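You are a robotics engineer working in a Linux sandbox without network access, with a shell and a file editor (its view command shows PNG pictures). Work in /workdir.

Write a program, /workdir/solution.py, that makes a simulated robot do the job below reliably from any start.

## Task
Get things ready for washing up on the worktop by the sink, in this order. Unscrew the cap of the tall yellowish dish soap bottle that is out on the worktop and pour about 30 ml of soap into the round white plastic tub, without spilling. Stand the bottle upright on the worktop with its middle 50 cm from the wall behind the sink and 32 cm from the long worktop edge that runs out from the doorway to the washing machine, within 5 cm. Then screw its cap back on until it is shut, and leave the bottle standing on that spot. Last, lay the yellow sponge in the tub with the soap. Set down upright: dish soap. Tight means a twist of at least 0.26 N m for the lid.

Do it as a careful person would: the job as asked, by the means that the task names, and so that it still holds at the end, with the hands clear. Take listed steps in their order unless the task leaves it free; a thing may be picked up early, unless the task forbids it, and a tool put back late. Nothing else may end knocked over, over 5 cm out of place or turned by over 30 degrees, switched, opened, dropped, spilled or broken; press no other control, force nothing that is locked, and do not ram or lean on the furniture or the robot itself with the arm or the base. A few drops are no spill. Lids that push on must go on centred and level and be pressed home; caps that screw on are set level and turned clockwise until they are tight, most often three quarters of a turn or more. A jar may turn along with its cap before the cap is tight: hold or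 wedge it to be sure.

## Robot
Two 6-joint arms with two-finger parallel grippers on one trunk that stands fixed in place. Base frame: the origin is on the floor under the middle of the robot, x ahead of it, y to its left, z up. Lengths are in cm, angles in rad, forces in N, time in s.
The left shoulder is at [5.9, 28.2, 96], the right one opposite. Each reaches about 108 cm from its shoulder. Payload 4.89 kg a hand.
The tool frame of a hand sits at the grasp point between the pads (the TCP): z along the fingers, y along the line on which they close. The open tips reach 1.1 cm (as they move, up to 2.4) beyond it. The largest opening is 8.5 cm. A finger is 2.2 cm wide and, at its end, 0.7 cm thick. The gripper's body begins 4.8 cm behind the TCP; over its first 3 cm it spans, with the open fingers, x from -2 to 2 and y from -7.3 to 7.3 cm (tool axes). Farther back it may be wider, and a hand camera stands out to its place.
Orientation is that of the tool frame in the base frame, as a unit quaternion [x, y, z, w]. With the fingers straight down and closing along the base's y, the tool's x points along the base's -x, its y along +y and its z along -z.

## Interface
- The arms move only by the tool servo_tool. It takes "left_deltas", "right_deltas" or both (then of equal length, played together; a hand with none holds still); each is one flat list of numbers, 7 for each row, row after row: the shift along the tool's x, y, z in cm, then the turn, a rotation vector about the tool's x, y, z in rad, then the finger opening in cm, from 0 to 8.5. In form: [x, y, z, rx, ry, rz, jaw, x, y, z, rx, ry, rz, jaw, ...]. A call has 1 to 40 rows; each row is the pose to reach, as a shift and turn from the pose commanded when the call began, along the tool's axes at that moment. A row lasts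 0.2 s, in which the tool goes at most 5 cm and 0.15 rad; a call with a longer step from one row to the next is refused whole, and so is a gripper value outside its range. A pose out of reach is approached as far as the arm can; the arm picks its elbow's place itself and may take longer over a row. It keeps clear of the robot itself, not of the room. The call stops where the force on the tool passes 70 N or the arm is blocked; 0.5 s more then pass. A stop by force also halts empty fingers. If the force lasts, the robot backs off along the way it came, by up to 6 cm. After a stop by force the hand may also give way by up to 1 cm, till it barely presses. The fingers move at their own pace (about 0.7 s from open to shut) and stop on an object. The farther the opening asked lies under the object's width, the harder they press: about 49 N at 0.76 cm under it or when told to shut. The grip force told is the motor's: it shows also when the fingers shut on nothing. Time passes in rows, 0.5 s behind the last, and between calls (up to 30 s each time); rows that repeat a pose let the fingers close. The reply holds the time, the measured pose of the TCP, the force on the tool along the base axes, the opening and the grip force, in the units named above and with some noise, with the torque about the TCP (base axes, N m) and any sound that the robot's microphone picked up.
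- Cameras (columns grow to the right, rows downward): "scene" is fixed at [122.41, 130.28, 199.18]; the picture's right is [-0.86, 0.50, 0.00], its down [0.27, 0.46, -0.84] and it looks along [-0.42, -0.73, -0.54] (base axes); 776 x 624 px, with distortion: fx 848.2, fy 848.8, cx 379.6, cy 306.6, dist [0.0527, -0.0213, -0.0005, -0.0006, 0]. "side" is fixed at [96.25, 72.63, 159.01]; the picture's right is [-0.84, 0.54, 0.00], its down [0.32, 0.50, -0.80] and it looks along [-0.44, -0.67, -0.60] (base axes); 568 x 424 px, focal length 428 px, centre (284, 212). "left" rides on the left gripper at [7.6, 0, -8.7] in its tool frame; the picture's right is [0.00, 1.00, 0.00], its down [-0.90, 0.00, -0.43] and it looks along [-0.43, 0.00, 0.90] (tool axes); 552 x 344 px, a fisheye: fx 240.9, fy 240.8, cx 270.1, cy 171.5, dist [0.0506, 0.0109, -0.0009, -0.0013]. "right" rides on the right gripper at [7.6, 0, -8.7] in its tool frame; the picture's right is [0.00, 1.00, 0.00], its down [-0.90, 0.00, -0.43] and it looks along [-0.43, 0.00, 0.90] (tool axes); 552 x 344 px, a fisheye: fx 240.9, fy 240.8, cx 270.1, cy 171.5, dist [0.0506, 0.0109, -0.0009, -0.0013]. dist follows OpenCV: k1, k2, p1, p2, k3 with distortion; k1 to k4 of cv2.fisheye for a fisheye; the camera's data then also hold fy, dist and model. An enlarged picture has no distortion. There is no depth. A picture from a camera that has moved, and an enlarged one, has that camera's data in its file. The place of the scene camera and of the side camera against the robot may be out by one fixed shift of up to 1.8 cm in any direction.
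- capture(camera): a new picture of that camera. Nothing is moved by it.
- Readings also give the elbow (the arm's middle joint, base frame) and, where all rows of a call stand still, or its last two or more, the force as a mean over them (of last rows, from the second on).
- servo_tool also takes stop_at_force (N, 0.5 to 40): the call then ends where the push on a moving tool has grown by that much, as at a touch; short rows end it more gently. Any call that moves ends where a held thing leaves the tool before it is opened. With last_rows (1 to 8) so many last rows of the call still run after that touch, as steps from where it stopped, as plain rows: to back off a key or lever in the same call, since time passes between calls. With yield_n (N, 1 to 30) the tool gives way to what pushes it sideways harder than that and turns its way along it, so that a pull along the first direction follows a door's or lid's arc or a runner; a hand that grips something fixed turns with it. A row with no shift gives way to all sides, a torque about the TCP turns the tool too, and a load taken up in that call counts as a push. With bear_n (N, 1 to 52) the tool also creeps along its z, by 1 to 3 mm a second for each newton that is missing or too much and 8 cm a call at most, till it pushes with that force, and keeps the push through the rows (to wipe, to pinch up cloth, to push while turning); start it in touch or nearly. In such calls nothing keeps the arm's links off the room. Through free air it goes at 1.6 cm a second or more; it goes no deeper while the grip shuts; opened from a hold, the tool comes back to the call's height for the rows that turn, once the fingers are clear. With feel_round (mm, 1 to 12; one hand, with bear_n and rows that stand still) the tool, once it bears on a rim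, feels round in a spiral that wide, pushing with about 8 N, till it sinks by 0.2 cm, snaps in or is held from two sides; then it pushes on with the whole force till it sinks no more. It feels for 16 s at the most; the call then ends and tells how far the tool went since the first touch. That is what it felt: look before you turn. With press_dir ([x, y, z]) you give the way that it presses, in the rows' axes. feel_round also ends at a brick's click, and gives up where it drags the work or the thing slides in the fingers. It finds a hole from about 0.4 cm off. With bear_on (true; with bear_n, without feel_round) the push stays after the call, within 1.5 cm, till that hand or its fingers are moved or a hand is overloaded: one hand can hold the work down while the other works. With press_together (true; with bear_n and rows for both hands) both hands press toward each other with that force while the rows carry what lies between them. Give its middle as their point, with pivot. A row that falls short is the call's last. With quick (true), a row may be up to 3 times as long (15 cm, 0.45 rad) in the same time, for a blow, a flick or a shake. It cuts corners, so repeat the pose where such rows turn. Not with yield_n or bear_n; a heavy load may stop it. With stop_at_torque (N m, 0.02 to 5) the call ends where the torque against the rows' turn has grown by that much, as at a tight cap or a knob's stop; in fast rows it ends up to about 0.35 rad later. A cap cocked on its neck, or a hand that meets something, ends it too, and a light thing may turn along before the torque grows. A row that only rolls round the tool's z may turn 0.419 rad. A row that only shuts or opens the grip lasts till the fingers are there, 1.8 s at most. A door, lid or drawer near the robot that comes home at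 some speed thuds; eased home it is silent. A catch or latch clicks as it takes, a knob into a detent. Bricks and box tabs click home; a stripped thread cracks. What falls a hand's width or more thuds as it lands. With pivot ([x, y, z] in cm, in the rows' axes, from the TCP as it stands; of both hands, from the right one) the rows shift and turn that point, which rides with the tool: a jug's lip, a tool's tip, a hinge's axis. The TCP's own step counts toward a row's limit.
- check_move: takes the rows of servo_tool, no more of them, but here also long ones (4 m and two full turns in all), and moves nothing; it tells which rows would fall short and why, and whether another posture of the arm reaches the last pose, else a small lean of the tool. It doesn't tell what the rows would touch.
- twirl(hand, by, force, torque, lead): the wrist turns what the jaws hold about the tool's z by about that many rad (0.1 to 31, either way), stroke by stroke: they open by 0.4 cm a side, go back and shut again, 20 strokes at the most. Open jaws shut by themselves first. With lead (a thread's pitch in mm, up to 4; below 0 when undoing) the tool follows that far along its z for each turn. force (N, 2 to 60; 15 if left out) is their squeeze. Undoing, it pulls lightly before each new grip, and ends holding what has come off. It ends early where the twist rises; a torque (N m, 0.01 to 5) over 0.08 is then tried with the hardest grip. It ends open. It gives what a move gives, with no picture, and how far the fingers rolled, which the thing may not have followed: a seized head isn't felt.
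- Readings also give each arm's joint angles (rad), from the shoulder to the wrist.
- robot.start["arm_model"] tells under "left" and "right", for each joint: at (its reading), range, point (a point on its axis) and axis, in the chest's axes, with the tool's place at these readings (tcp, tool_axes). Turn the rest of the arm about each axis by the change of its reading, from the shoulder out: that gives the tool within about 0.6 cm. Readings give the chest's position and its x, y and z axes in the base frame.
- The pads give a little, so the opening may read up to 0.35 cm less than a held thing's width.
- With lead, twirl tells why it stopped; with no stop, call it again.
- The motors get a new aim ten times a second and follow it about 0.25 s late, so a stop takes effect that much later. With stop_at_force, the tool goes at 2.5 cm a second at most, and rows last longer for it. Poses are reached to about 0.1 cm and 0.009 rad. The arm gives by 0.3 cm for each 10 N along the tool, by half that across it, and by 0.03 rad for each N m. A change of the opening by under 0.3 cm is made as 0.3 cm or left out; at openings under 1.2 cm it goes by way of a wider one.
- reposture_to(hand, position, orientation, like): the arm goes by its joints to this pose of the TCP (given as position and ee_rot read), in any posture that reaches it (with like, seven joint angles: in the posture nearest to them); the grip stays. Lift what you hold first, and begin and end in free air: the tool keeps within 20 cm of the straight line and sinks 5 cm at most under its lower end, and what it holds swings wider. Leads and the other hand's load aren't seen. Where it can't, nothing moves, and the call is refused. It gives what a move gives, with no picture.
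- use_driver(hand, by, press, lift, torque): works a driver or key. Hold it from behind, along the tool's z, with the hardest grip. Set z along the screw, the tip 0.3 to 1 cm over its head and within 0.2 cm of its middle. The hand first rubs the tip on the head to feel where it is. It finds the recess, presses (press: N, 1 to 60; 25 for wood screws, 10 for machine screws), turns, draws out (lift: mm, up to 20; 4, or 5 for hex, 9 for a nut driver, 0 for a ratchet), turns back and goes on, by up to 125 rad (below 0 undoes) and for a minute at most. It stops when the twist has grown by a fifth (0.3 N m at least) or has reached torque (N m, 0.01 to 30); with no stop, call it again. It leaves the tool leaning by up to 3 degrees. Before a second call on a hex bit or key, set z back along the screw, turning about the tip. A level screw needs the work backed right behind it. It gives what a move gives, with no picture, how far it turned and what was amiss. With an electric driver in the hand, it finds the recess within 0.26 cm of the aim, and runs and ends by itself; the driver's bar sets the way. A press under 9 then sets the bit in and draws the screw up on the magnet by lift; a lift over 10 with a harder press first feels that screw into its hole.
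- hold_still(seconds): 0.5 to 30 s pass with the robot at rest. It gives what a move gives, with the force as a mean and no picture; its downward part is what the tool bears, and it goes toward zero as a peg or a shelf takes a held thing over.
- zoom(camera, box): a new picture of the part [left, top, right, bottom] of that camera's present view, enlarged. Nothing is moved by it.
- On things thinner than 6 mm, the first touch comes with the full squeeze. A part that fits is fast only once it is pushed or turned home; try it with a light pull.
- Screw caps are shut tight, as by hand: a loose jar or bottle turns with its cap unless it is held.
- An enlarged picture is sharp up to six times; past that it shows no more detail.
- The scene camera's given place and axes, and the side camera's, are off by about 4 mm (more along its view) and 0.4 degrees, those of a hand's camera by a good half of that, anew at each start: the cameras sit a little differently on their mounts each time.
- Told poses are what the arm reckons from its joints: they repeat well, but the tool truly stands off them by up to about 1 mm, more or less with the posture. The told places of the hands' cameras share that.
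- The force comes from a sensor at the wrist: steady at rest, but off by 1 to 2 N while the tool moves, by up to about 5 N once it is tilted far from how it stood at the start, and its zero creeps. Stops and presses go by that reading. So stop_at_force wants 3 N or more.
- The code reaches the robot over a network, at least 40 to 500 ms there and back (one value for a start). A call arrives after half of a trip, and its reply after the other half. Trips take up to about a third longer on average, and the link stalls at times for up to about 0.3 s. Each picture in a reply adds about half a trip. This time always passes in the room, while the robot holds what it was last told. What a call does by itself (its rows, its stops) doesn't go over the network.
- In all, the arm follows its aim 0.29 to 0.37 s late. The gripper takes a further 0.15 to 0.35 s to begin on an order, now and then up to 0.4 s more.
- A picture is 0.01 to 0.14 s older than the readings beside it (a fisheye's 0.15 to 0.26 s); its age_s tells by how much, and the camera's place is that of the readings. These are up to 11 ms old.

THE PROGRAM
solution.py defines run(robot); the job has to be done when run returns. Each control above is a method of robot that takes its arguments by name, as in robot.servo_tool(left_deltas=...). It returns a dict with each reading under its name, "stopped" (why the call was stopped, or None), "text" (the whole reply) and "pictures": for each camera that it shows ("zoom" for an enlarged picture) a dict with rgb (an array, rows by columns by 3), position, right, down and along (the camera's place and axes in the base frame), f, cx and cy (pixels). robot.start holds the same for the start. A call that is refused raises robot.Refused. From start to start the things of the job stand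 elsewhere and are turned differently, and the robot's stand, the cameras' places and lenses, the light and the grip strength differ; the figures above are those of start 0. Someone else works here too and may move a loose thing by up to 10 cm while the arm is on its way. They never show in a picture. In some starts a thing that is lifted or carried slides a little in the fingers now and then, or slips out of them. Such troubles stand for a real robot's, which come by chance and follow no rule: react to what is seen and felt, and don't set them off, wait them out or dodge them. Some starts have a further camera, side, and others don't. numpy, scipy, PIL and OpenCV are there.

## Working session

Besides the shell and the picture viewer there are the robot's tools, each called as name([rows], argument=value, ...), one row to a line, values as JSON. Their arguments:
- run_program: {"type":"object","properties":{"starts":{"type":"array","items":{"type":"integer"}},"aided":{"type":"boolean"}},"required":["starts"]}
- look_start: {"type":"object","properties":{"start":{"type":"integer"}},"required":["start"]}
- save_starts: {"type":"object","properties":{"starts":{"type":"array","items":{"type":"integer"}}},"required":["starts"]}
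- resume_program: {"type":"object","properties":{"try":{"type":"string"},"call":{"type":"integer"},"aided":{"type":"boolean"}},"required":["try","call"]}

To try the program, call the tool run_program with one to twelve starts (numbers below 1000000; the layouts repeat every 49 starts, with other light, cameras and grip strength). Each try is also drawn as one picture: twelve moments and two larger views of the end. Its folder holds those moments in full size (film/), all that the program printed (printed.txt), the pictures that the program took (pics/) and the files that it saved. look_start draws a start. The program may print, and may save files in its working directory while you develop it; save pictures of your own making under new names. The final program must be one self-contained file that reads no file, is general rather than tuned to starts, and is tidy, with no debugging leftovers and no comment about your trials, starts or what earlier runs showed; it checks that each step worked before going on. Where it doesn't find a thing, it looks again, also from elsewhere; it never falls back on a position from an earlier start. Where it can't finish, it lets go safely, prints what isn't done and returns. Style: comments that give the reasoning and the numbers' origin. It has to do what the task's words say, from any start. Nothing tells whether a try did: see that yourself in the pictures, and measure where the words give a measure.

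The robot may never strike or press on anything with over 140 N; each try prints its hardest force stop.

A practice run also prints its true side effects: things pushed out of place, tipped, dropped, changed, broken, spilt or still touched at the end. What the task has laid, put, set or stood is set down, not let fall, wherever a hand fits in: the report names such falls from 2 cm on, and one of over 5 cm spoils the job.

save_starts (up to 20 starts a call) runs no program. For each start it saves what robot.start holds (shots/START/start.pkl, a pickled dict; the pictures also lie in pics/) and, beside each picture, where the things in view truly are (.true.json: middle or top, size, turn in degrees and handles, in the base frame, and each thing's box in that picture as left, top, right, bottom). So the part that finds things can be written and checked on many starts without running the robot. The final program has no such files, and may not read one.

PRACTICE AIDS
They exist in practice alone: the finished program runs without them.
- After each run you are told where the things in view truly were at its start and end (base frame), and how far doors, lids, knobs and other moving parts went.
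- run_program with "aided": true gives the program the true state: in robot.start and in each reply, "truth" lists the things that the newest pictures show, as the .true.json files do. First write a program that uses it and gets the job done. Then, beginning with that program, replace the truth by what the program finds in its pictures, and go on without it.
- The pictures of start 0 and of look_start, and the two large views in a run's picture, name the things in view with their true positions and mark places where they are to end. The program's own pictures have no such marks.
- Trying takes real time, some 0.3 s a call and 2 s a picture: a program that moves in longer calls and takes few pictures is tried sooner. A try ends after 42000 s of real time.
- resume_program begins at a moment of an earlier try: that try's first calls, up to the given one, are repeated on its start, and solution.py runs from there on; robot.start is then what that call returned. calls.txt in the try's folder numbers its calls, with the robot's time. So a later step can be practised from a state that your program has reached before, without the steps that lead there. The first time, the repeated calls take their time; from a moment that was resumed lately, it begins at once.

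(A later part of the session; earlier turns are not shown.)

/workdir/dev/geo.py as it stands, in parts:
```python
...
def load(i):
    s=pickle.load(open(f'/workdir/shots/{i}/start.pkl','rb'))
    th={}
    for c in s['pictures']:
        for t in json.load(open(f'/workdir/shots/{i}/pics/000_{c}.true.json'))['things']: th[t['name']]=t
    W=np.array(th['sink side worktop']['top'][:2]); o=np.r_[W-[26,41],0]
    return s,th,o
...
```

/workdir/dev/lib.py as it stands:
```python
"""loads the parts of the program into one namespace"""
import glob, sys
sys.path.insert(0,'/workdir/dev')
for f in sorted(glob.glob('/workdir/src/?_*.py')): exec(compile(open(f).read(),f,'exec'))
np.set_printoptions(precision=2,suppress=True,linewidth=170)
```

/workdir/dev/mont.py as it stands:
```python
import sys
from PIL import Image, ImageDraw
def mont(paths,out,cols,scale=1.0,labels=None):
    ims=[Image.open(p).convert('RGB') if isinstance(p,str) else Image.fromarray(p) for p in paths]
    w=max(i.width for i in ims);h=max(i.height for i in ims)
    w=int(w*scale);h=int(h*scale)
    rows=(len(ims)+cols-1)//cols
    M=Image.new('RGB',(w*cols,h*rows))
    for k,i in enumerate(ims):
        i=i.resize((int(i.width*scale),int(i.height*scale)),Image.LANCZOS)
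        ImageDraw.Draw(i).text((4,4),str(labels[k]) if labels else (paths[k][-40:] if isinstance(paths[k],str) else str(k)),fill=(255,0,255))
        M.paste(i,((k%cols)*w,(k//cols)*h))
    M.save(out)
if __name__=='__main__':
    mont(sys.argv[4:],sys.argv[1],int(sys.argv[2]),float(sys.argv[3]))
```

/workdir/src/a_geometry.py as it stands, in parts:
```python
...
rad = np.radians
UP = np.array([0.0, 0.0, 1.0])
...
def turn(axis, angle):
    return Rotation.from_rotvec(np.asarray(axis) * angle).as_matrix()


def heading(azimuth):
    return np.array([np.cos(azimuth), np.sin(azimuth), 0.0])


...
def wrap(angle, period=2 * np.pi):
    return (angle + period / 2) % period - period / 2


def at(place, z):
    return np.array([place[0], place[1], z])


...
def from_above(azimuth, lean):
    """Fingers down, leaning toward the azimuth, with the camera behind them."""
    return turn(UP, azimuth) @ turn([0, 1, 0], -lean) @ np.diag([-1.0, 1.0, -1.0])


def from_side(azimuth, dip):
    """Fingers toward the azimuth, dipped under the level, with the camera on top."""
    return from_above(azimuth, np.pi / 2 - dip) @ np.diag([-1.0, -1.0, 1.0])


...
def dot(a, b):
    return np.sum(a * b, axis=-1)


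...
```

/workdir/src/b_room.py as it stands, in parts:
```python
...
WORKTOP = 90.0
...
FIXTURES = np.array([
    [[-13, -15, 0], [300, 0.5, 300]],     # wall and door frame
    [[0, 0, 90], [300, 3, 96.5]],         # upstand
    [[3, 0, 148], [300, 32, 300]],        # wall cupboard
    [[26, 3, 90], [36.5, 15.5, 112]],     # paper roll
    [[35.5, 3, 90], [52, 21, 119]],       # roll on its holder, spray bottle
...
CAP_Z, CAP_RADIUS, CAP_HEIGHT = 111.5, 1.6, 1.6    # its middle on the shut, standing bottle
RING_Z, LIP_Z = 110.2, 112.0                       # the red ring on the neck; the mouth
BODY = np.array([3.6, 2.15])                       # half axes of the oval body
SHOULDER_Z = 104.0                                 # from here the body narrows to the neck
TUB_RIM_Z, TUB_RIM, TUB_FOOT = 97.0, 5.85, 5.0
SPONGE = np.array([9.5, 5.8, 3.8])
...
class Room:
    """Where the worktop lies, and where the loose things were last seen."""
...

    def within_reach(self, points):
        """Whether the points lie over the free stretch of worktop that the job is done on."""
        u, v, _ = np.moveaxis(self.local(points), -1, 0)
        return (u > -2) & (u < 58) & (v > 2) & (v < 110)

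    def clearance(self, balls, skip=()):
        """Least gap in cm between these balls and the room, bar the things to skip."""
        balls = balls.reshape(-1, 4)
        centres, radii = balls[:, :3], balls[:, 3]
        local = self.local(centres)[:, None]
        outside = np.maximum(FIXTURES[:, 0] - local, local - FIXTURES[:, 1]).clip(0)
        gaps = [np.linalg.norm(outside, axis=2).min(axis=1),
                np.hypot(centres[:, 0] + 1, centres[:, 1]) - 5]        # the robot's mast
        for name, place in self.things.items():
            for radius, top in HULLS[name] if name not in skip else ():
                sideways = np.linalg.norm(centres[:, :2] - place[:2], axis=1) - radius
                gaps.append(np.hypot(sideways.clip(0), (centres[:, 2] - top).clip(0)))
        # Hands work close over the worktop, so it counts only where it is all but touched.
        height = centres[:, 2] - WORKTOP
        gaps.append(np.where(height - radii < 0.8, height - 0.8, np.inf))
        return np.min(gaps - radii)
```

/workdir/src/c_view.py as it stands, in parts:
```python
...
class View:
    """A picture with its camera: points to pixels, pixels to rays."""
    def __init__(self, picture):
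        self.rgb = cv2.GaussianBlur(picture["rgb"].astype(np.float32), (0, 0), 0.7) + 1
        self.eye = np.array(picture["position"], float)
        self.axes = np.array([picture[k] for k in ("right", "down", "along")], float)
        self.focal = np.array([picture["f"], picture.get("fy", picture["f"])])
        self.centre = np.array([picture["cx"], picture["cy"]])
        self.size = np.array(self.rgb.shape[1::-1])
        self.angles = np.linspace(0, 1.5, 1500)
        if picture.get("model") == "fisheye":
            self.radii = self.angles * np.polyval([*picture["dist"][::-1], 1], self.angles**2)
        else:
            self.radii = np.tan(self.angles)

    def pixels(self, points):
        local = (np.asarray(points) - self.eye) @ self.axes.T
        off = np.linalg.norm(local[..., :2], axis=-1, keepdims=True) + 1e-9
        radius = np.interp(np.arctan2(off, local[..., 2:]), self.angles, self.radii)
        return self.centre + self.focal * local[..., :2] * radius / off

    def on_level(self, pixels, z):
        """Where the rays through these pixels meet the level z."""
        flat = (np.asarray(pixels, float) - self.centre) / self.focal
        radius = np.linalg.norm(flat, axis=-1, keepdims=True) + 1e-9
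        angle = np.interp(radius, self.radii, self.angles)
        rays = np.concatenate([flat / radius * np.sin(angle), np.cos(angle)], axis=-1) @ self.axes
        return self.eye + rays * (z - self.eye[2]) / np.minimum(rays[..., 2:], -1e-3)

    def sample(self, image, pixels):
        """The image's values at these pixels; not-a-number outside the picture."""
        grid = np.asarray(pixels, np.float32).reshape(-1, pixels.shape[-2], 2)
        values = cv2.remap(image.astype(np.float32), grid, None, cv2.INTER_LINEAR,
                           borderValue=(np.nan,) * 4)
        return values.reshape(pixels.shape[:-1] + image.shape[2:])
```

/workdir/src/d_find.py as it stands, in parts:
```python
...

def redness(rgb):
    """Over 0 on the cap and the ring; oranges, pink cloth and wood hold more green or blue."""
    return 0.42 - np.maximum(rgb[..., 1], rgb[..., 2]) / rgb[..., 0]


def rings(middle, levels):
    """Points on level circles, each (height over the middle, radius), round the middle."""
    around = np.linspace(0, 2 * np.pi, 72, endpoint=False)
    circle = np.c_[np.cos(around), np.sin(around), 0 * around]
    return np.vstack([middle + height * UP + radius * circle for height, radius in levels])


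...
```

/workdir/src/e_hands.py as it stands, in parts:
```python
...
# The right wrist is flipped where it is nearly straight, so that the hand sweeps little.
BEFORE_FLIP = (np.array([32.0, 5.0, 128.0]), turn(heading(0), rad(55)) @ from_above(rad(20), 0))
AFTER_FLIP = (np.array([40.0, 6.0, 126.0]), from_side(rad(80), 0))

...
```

View /tmp/m.png

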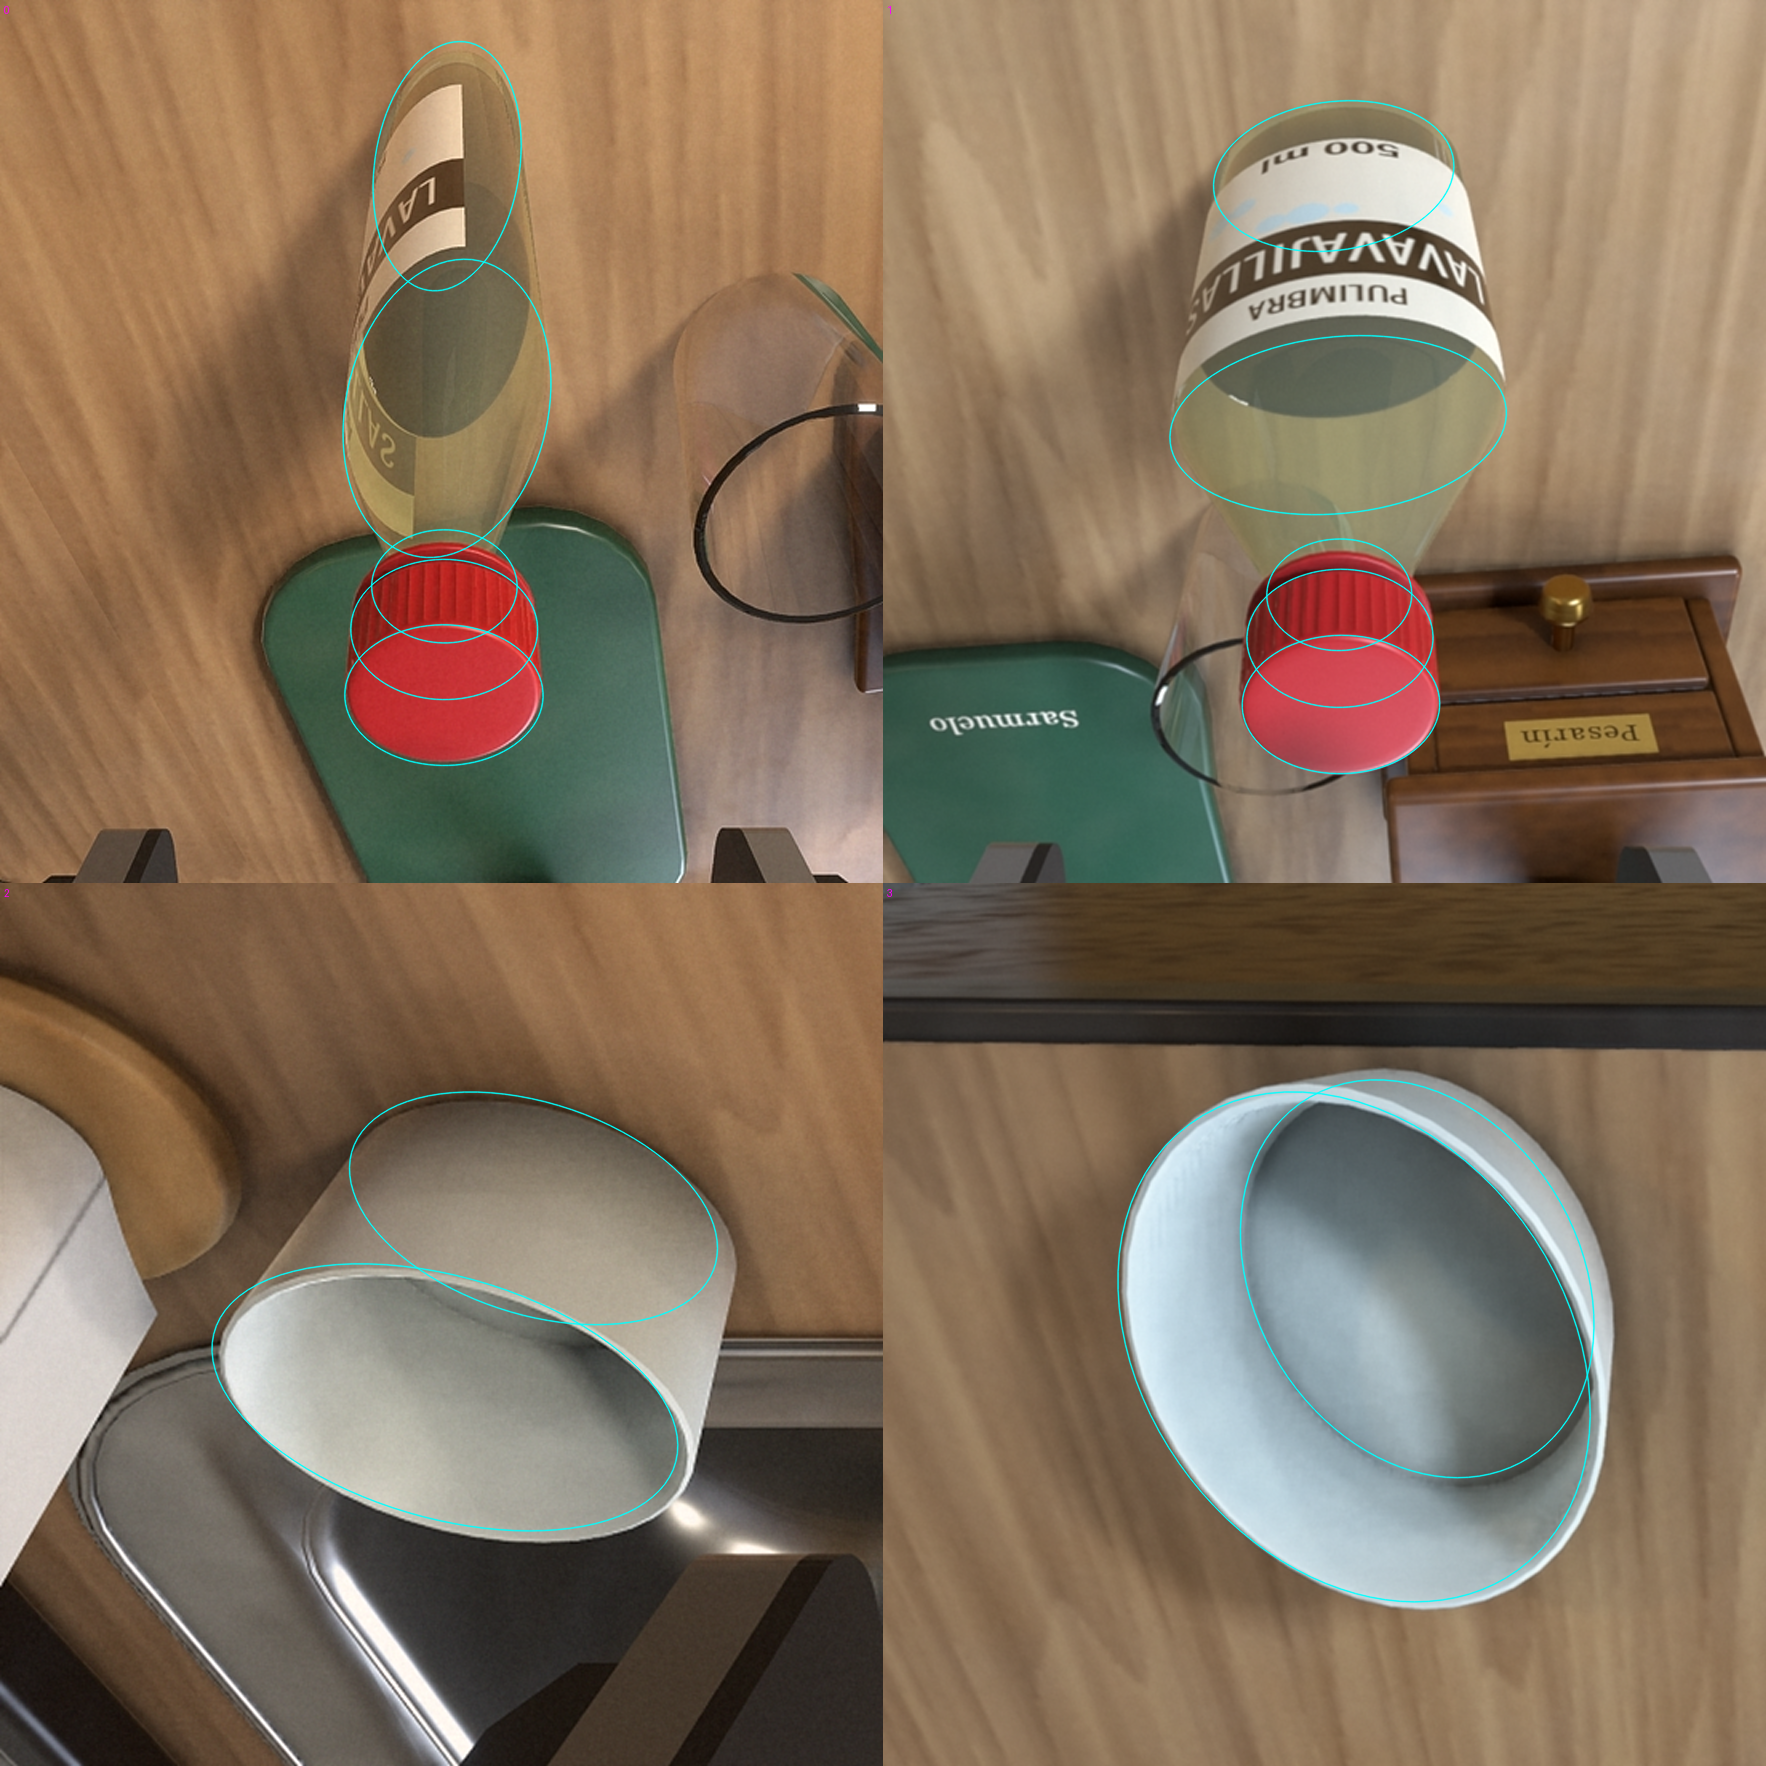

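```bash
cd /workdir && python3 - <<'E'
p='/workdir/src/b_room.py';s=open(p).read()
s=s.replace('''        height = centres[:, 2] - WORKTOP
        gaps.append(np.where(height - radii < 0.8, height - 0.8, np.inf))''','''        over = np.hypot(local[:, 0, 0].clip(None, 0), (centres[:, 2] - WORKTOP).clip(0)) - 0.8
        gaps.append(np.where(over < radii, over, np.inf))''')
s=s.replace("SHOULDER_Z = 104.0 ","SHOULDER_Z = 103.5 ")
open(p,'w').write(s)
p='/workdir/src/e_hands.py';s=open(p).read()
s=s.replace("BEFORE_FLIP = (np.array([32.0, 5.0, 128.0]), turn(heading(0), rad(55)) @ from_above(rad(20), 0))","BEFORE_FLIP = (np.array([24.0, 9.0, 126.0]), turn(heading(0.5), rad(55)) @ from_above(0.5, 0))")
s=s.replace("AFTER_FLIP = (np.array([40.0, 6.0, 126.0]), from_side(rad(80), 0))","AFTER_FLIP = (np.array([28.0, 12.0, 126.0]), from_side(rad(92), 0))")
open(p,'w').write(s)
p='/workdir/src/c_view.py';s=open(p).read()
s=s.replace('''        else:
            self.radii = np.tan(self.angles)
''','''        else:
            self.radii = np.tan(self.angles)
            k1, k2 = picture.get("dist", (0, 0))[:2]
            inner = np.minimum(self.radii, 0.7)**2      # no picture reaches farther out
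            self.radii *= 1 + k1 * inner + k2 * inner**2
''')
s=s.replace('''        grid = np.asarray(pixels, np.float32).reshape(-1, pixels.shape[-2], 2)
''','''        grid = np.asarray(pixels, np.float32).reshape(-1, pixels.shape[-2], 2)
''')
open(p,'w').write(s)
p='/workdir/src/d_find.py';s=open(p).read()
s=s[:s.index("def redness")]
s+='''def rings(middle, levels, count=72):
    """Points on level circles, each (height over the middle, radius), round the middle."""
    around = np.linspace(0, 2 * np.pi, count, endpoint=False)
    circle = np.c_[np.cos(around), np.sin(around), 0 * around]
    return np.vstack([middle + height * UP + radius * circle for height, radius in levels])


def patches(mask, least=25, most=8):
    """The pixels of the mask's largest patches."""
    count, labels, stats, _ = cv2.connectedComponentsWithStats(mask.astype(np.uint8))
    areas = stats[:, cv2.CC_STAT_AREA]
    order = sorted(range(1, count), key=lambda k: -areas[k])[:most]
    return [np.argwhere(labels == k)[:, ::-1] for k in order if areas[k] >= least]


def red_patches(view):
    """Cap and ring, also under glare; oranges, pink cloth and wood differ in green and blue."""
    red, green, blue = np.moveaxis(view.rgb, -1, 0)
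    return patches((red - green - 1.7 * np.abs(green - blue) > 0.28 * red) & (red > 30))


def yellow_patches(view):
    """The sponge, which holds far less blue than wood or soap and more green than an orange."""
    red, green, blue = np.moveaxis(view.rgb, -1, 0)
    return patches((blue < 0.45 * green) & (green > 0.68 * red) & (red > 0.9 * green) & (red > 40))


def fit_outline(sights, shape, guess):
    """The numbers for which shape's points fill the patches seen, and the misfit in cm.

    Each sight is a view and a patch of it. Outlines are compared by how far they reach in 36
    directions; a few of them may be off where something stands in front.
    """
    ways = rings(np.zeros(3), [(0, 1)], 36)[:, :2].T
    reaches = [(patch @ ways).max(axis=0) for _, patch in sights]

    def misfit(numbers):
        points = shape(numbers)
        return np.concatenate([((view.pixels(points) @ ways).max(axis=0) - reach)
                               * np.linalg.norm(points.mean(axis=0) - view.eye) / view.focal[0]
                               for (view, _), reach in zip(sights, reaches)])

    rough = least_squares(misfit, guess, loss="soft_l1", f_scale=0.2)
    fine = least_squares(misfit, rough.x, loss="cauchy", f_scale=0.08)
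    return fine.x, np.percentile(np.abs(fine.fun), 70)


def best_fit(view, room, candidates, z, shape, guesses, tolerance):
    """The numbers of the best fit among the patches over the worktop, or None."""
    fits = []
    for patch in candidates:
        middle = view.on_level(patch.mean(axis=0), z)
        if room.in_work_area(middle):
            fits += [fit_outline([(view, patch)], shape, [*middle[:2], *more]) for more in guesses]
    numbers, misfit = min(fits, key=lambda fit: fit[1], default=(None, np.inf))
    return numbers if misfit < tolerance else None


def shut_cap(place):
    half = CAP_HEIGHT / 2
    return rings(at(place, CAP_Z), [(half, CAP_RADIUS), (-half, CAP_RADIUS), (RING_Z - CAP_Z, 1.6)])


def find_bottle(view, room):
    """The middle of the cap on the standing bottle, or None."""
    place = best_fit(view, room, red_patches(view), CAP_Z, shut_cap, [()], 0.35)
    return None if place is None else at(place, CAP_Z)


def find_bottle_turn(view, place):
    """The azimuth of the bottle's long axis: that whose outline runs along changes of colour."""
    colour = np.log(view.rgb)
    colour = np.dstack([4 * (colour[..., 0] - colour[..., 1]), colour[..., 2]])
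    oval = rings(np.zeros(3), [(0, 1)]) * [*BODY, 0]
    scale = view.focal[0] / np.linalg.norm(at(place, 97) - view.eye)
    nudges = rings(np.zeros(3), [(0, 0), (0, 0.08), (0, 0.16)], 8)[7:, None, :2] * scale

    def score(azimuth):
        ring = oval @ turn(UP, azimuth).T
        corners = view.pixels(np.vstack([ring + at(place, z) for z in (WORKTOP, SHOULDER_Z)]))
        hull = cv2.convexHull(corners.astype(np.float32))[:, 0]
        hull = np.vstack([hull, hull[0]])
        run = np.r_[0, np.cumsum(np.linalg.norm(np.diff(hull, axis=0), axis=1))]
        edge = np.stack([np.interp(np.linspace(0, run[-1], 200), run, c) for c in hull.T], axis=1)
        normal = np.gradient(edge, axis=0)[:, ::-1] * [1, -1]
        normal *= 0.1 * scale / np.linalg.norm(normal, axis=1, keepdims=True)
        step = view.sample(colour, edge + normal + nudges) - view.sample(colour, edge - normal + nudges)
        return np.tanh(np.linalg.norm(np.nan_to_num(step), axis=-1) / 0.5).mean(axis=1).max()

    return max(rad(np.arange(0, 180, 2)), key=score)


def tub_scores(view, places, band):
    """How well a tub at each place is borne out: white just inside its outline, and bluer
    there than just outside. Parts outside the picture do not count."""
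    out = rings(np.zeros(3), [(0, 1)], 48)
    rim = places[:, None] * [1, 1, 0] + TUB_RIM * out + TUB_RIM_Z * UP
    slope = (TUB_RIM - TUB_FOOT) / (TUB_RIM_Z - WORKTOP)
    facing = dot(out - slope * UP, view.eye - rim)[..., None] > 0
    edge = rim + facing * (slope * out + UP) * (WORKTOP - TUB_RIM_Z)
    inner, outer = (view.sample(view.rgb, view.pixels(edge + side * band * out)) for side in (-1, 1))
    white = np.clip((inner.min(axis=-1) / inner.max(axis=-1) - 0.55) / 0.2, 0, 1)
    step = np.tanh(3 * np.log(inner[..., 2] / outer[..., 2]))
    seen = np.isfinite(step) & (outer.max(axis=-1) > 12)
    return np.where(seen, white * step, 0).sum(axis=1) / np.maximum(seen.sum(axis=1), 20)


def find_tub(view, room):
    """The middle of the tub's rim, or None."""
    places = np.array([room.place(u, v, TUB_RIM_Z) for u in range(0, 56) for v in range(8, 100)])
    places = places[room.free(places, 4.0)]
    for band, cell in ((0.9, 0.3), (0.5, 0.1), (0.25, 0.1)):
        scores = tub_scores(view, places, band)
        best = places[scores.argmax()]
        if band > 0.5 and scores.max() < 0.5:
            return None
        places = best + cell * np.array([[x, y, 0] for x in range(-4, 5) for y in range(-4, 5)])
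    return best


def sponge_points(middle, axes):
    """The sponge as a block whose upright edges are rounded by 0.7 cm."""
    corners = np.array([[x, y, z] for x in (-1, 1) for y in (-1, 1) for z in (-1, 1)])
    points = [rings(corner * (SPONGE / 2 - [0.7, 0.7, 0]), [(0, 0.7)], 12) for corner in corners]
    return middle + np.vstack(points) @ axes.T


def lying_sponge(numbers):
    return sponge_points(numbers[:3], turn(UP, numbers[3]))


def find_sponge(view, room):
    """The sponge's middle and the azimuth of its length, as four numbers; or None."""
    guesses = [(93.0, rad(azimuth)) for azimuth in (0, 60, 120)]
    found = best_fit(view, room, yellow_patches(view), 93.0, lying_sponge, guesses, 0.45)
    return found if found is not None and 89 < found[2] < 99 else None
'''
open(p,'w').write(s)
p='/workdir/src/b_room.py';s=open(p).read()
s=s.replace("def within_reach(self, points):\n        \"\"\"Whether the points lie over the free stretch of worktop that the job is done on.\"\"\"","def in_work_area(self, points):\n        \"\"\"Whether the points lie over the stretch of worktop that the job is done on.\"\"\"")
s=s.replace('''    def clearance(self, balls''','''    def fixture_gaps(self, points):
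        local = self.local(points)[:, None]
        outside = np.maximum(FIXTURES[:, 0] - local, local - FIXTURES[:, 1]).clip(0)
        return np.linalg.norm(outside, axis=2).min(axis=1)

    def clearance(self, balls''')
s=s.replace('''        local = self.local(centres)[:, None]
        outside = np.maximum(FIXTURES[:, 0] - local, local - FIXTURES[:, 1]).clip(0)
        gaps = [np.linalg.norm(outside, axis=2).min(axis=1),
''','''        gaps = [self.fixture_gaps(centres),
''')
s=s.replace("local[:, 0, 0].clip(None, 0)","self.local(centres)[:, 0].clip(None, 0)")
open(p,'w').write(s)
p='/workdir/src/d_find.py';s=open(p).read()
s=s.replace("places[room.free(places, 4.0)]","places[room.fixture_gaps(places) > 3]")
open(p,'w').write(s)
E
cat > /tmp/t.py <<'E'
import sys; sys.path.insert(0,'/workdir/dev')
from lib import *
import geo,time
def f(a,b): return '    None    ' if a is None else '%5.1f %5.1f '%tuple((a[:2]-b[:2]))
for i in range(40):
    s,th,o=geo.load(i);room=Room(o,0);out=f'{i:2d}'
    for c in ('left','right','scene'):
        v=View(s['pictures'][c])
        b=find_bottle(v,room);t=find_tub(v,room);sp=find_sponge(v,room)
        out+=' |'+f(b,np.array(th['dish soap']['centre']))+('%4.0f'%np.degrees(wrap(find_bottle_turn(v,b)-rad(th['dish soap']['yaw']),np.pi)) if b is not None else '    ')+f(t,np.array(th['food tub']['centre']))+f(sp,np.array(th['sponge']['centre']))
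    print(out)
E
time python3 /tmp/t.py
```

```text
 0 |  0.5  -0.3    7  0.0  -0.3  -0.1  -0.8  |    None         -0.9  -0.8   1.0  -1.1  | -0.6  -1.9    5 -0.7  -2.2   0.1  -0.2 
 1 |    None          0.2  -0.6   0.2  -0.5  |    None         -0.2  -0.2     None     | -2.2   0.7   -7 -1.5  -0.3     None    
 2 |  0.2   0.4   24  0.0  -0.1   0.2   0.2  |    None         -0.6   0.4     None     | -1.1  -1.8    0 -0.5  -2.3  -0.2  -0.1 
 3 |  1.2   0.0   -8  0.4  -0.5  -0.0  -0.4  |    None          0.5   0.1   1.0  -0.5  | -0.4  -0.2    2 -0.4  -0.1     None    
 4 |  0.3  -0.6   85  0.0  -0.4     None     |    None         -0.3  -0.0     None     |  0.5  -1.3   -1  0.4  -1.3   0.5  -1.9 
 5 |    None         -0.4  -0.1   0.3  -0.9  |  0.5   0.2    2  0.6   0.2   0.6  -0.0  | -0.8  -0.4   -2 -0.6  -0.3  -0.8  -0.7 
 6 |  0.3  -0.0    4  0.2  -0.2   0.4  -1.0  |    None         -0.3  -0.3  -0.6  -0.3  | -0.1   0.5    4  0.1   0.5  -3.0  -2.2 
 7 |  0.5  -0.1   16  0.1  -0.3   0.6  -1.7  |    None          0.1   0.4   0.0   0.1  | -0.4   0.2   10  0.4   0.2     None    
 8 | -0.3   0.1    4 -0.1   0.4   0.2  -0.5  |    None          0.0  -0.1     None     | -1.7  -0.6    0 -1.7  -0.8  -0.8   0.1 
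 9 | -0.1  -0.0  -12 -0.2  -0.2  -0.4  -0.1  |    None         -0.2   0.2  -0.1  -0.2  | -0.4  -0.5   -4 -0.4  -0.6  -0.3  -0.3 
10 | -0.0  -0.2   -2 -0.2   0.1   0.2  -0.4  |    None         -0.3  -0.4   1.6  -1.0  |  0.1  -1.0    2  0.1  -1.0  -0.1  -1.1 
11 |    None          0.5   0.0   0.1  -0.3  |    None        -11.0   3.0     None     | -0.3   0.6   -1  0.2   0.2     None    
12 |    None            None     -0.3  -1.0  |    None          0.1   0.3     None     | -0.4   0.6    1 -0.3   0.7  -0.2   0.7 
13 | -0.1   0.2   -3  0.0   0.0   2.6  -2.8  |    None          0.2  -0.3     None     | -1.3   0.1   23 -1.3  -0.3     None    
14 |  0.3  -0.2   -3  0.4  -0.9  -0.2  -0.7  |    None          0.0  -0.2     None     | -1.5   0.6    5 -1.2   0.3     None    
15 |    None            None      0.4  -1.4  |    None          0.1  -0.1     None     |  0.1   0.4    0  0.9  -0.3  -0.3  -1.2 
16 |    None          0.4  -0.1   0.2  -0.1  |    None         -0.3  -0.1   1.4  -0.6  | -1.2  -0.5  -13 -0.3  -0.8     None    
17 |  0.4   0.0   -1  0.3  -0.3   0.4  -0.6  |    None         -0.3   0.0     None     | -0.3  -1.1    3  0.0  -0.8     None    
18 |  0.1  -0.1  -16 -0.5  -0.5  -0.4  -0.9  |    None         -0.4   0.0  -0.4   0.1  | -0.2   1.4    2  0.2   1.2     None    
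19 |    None          0.2   0.1   0.7  -1.5  |    None         34.8   6.2     None     | -2.1   0.1   -7 -2.0  -0.4  -2.9  -1.7 
20 |  0.5  -0.1  -11    None     -0.1  -0.5  |    None         -0.1   0.2     None     | -1.9  -0.2   -7 -1.6  -0.6     None    
21 |    None            None     -0.5  -0.6  |  0.8   0.4   -5  0.0  -0.3  -0.2  -0.5  | -1.3   0.5   83 -1.3  -0.3     None    
22 |  0.6  -0.2   14  1.3  -0.3   0.7  -0.7  |    None          0.5  -0.2     None     | -0.2  -1.4    4 -0.1  -1.8  -0.7  -0.7 
23 | -0.1   0.2   16    None      0.5  -0.5  |  0.5   0.5    0  0.4  -0.3  -0.3  -0.2  |  0.3  -1.7   -2  0.6  -2.5   1.1  -0.2 
24 |  0.5   0.2    6 -0.1   0.1   0.1  -1.2  |  0.1   0.2   -8 -0.3  -0.1  -0.3  -0.4  | -0.8  -1.1   22 -0.6  -1.4  -3.9  -4.4 
25 |  0.2   0.2   -2  0.3   0.2   0.0  -0.5  |    None         12.9  -0.8     None     | -0.9  -1.4   16 -0.8  -1.7  -4.3  -4.0 
26 |  0.1   0.3    5    None      0.5  -1.0  |  0.3   0.6   -9  0.0  -0.3   1.4  -0.8  |  0.9  -0.3    3  1.2  -0.2   2.2   0.7 
27 |  0.3   0.0  -46  0.0   0.1   0.1  -1.1  |    None         37.7   3.0     None     | -0.8  -0.1   -6 -0.3  -0.5     None    
28 | -1.0   0.2  -66 -0.1   0.3     None     |    None          0.1  -0.6     None     |  0.4  -2.1    4  0.3  -3.3   0.4   0.7 
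29 |  0.1   0.3   15  0.0   0.8   0.1  -0.0  |    None          0.2   0.1     None     |  0.2  -0.4   -3  0.4  -0.5   1.0   1.1 
30 |    None         26.5  -1.3  -0.7   0.4  |    None         -0.1   0.1     None     |  0.4  -0.5    2  0.4  -1.1   0.4  -0.7 
31 |    None            None      0.7  -0.8  |    None         -0.3  -0.3     None     | -2.6  -0.8   -1 -2.7  -1.6  -1.1   0.3 
32 |    None         -0.4   0.1  -0.2  -0.2  |    None         -0.2  -0.1     None     | -1.5  -1.9    2 -2.0  -2.3  -0.9  -0.0 
33 |    None            None      0.1  -0.9  |    None         -0.3   0.2     None     |  0.5   1.0   -2  0.7   1.4   0.7   0.6 
34 | -0.1   0.0    0 -0.5  -0.3   0.2  -0.8  |    None          0.4  -0.2     None     | -1.4  -0.8    2 -0.9  -1.9   1.0  -0.5 
35 |    None          0.0  -0.1  -0.0  -0.3  |    None          0.0   0.2     None     | -1.9   0.5    4 -1.7   0.7  -1.0   1.3 
36 |  0.2  -0.1   -1  0.1  -0.3  -0.6  -0.5  |  1.1   0.4   11    None     -0.2  -0.3  |  1.8  -1.2   -3  1.9  -1.5   0.8   0.9 
37 | -0.2   0.3    8 -0.4   0.4   0.1  -0.9  |    None            None     -0.0  -0.2  | -0.1  -0.7    0 -0.1  -0.8  -0.8  -1.9 
38 |  0.1   0.2   20 -0.1   0.1  -0.1  -0.2  |    None            None        None     | -0.2  -1.0   -2 -0.2  -1.2   0.1  -0.3 
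39 | -0.2  -0.0    3 -0.3   0.2   0.2  -1.0  |    None         -0.7  -0.1  -0.1  -0.4  | -2.1   0.4    1 -1.5   0.1     None    
real	1m10.101s
user	1m8.488s
sys	0m2.095s
```

```bash
cd /workdir && python3 dev/mont.py /tmp/m.png 2 1.5 runs/008_start0/pics/093_right.png runs/008_start0/pics/099_right.png runs/008_start0/pics/155_right.png runs/008_start0/pics/165_right.png
```

```text
(no output)
```

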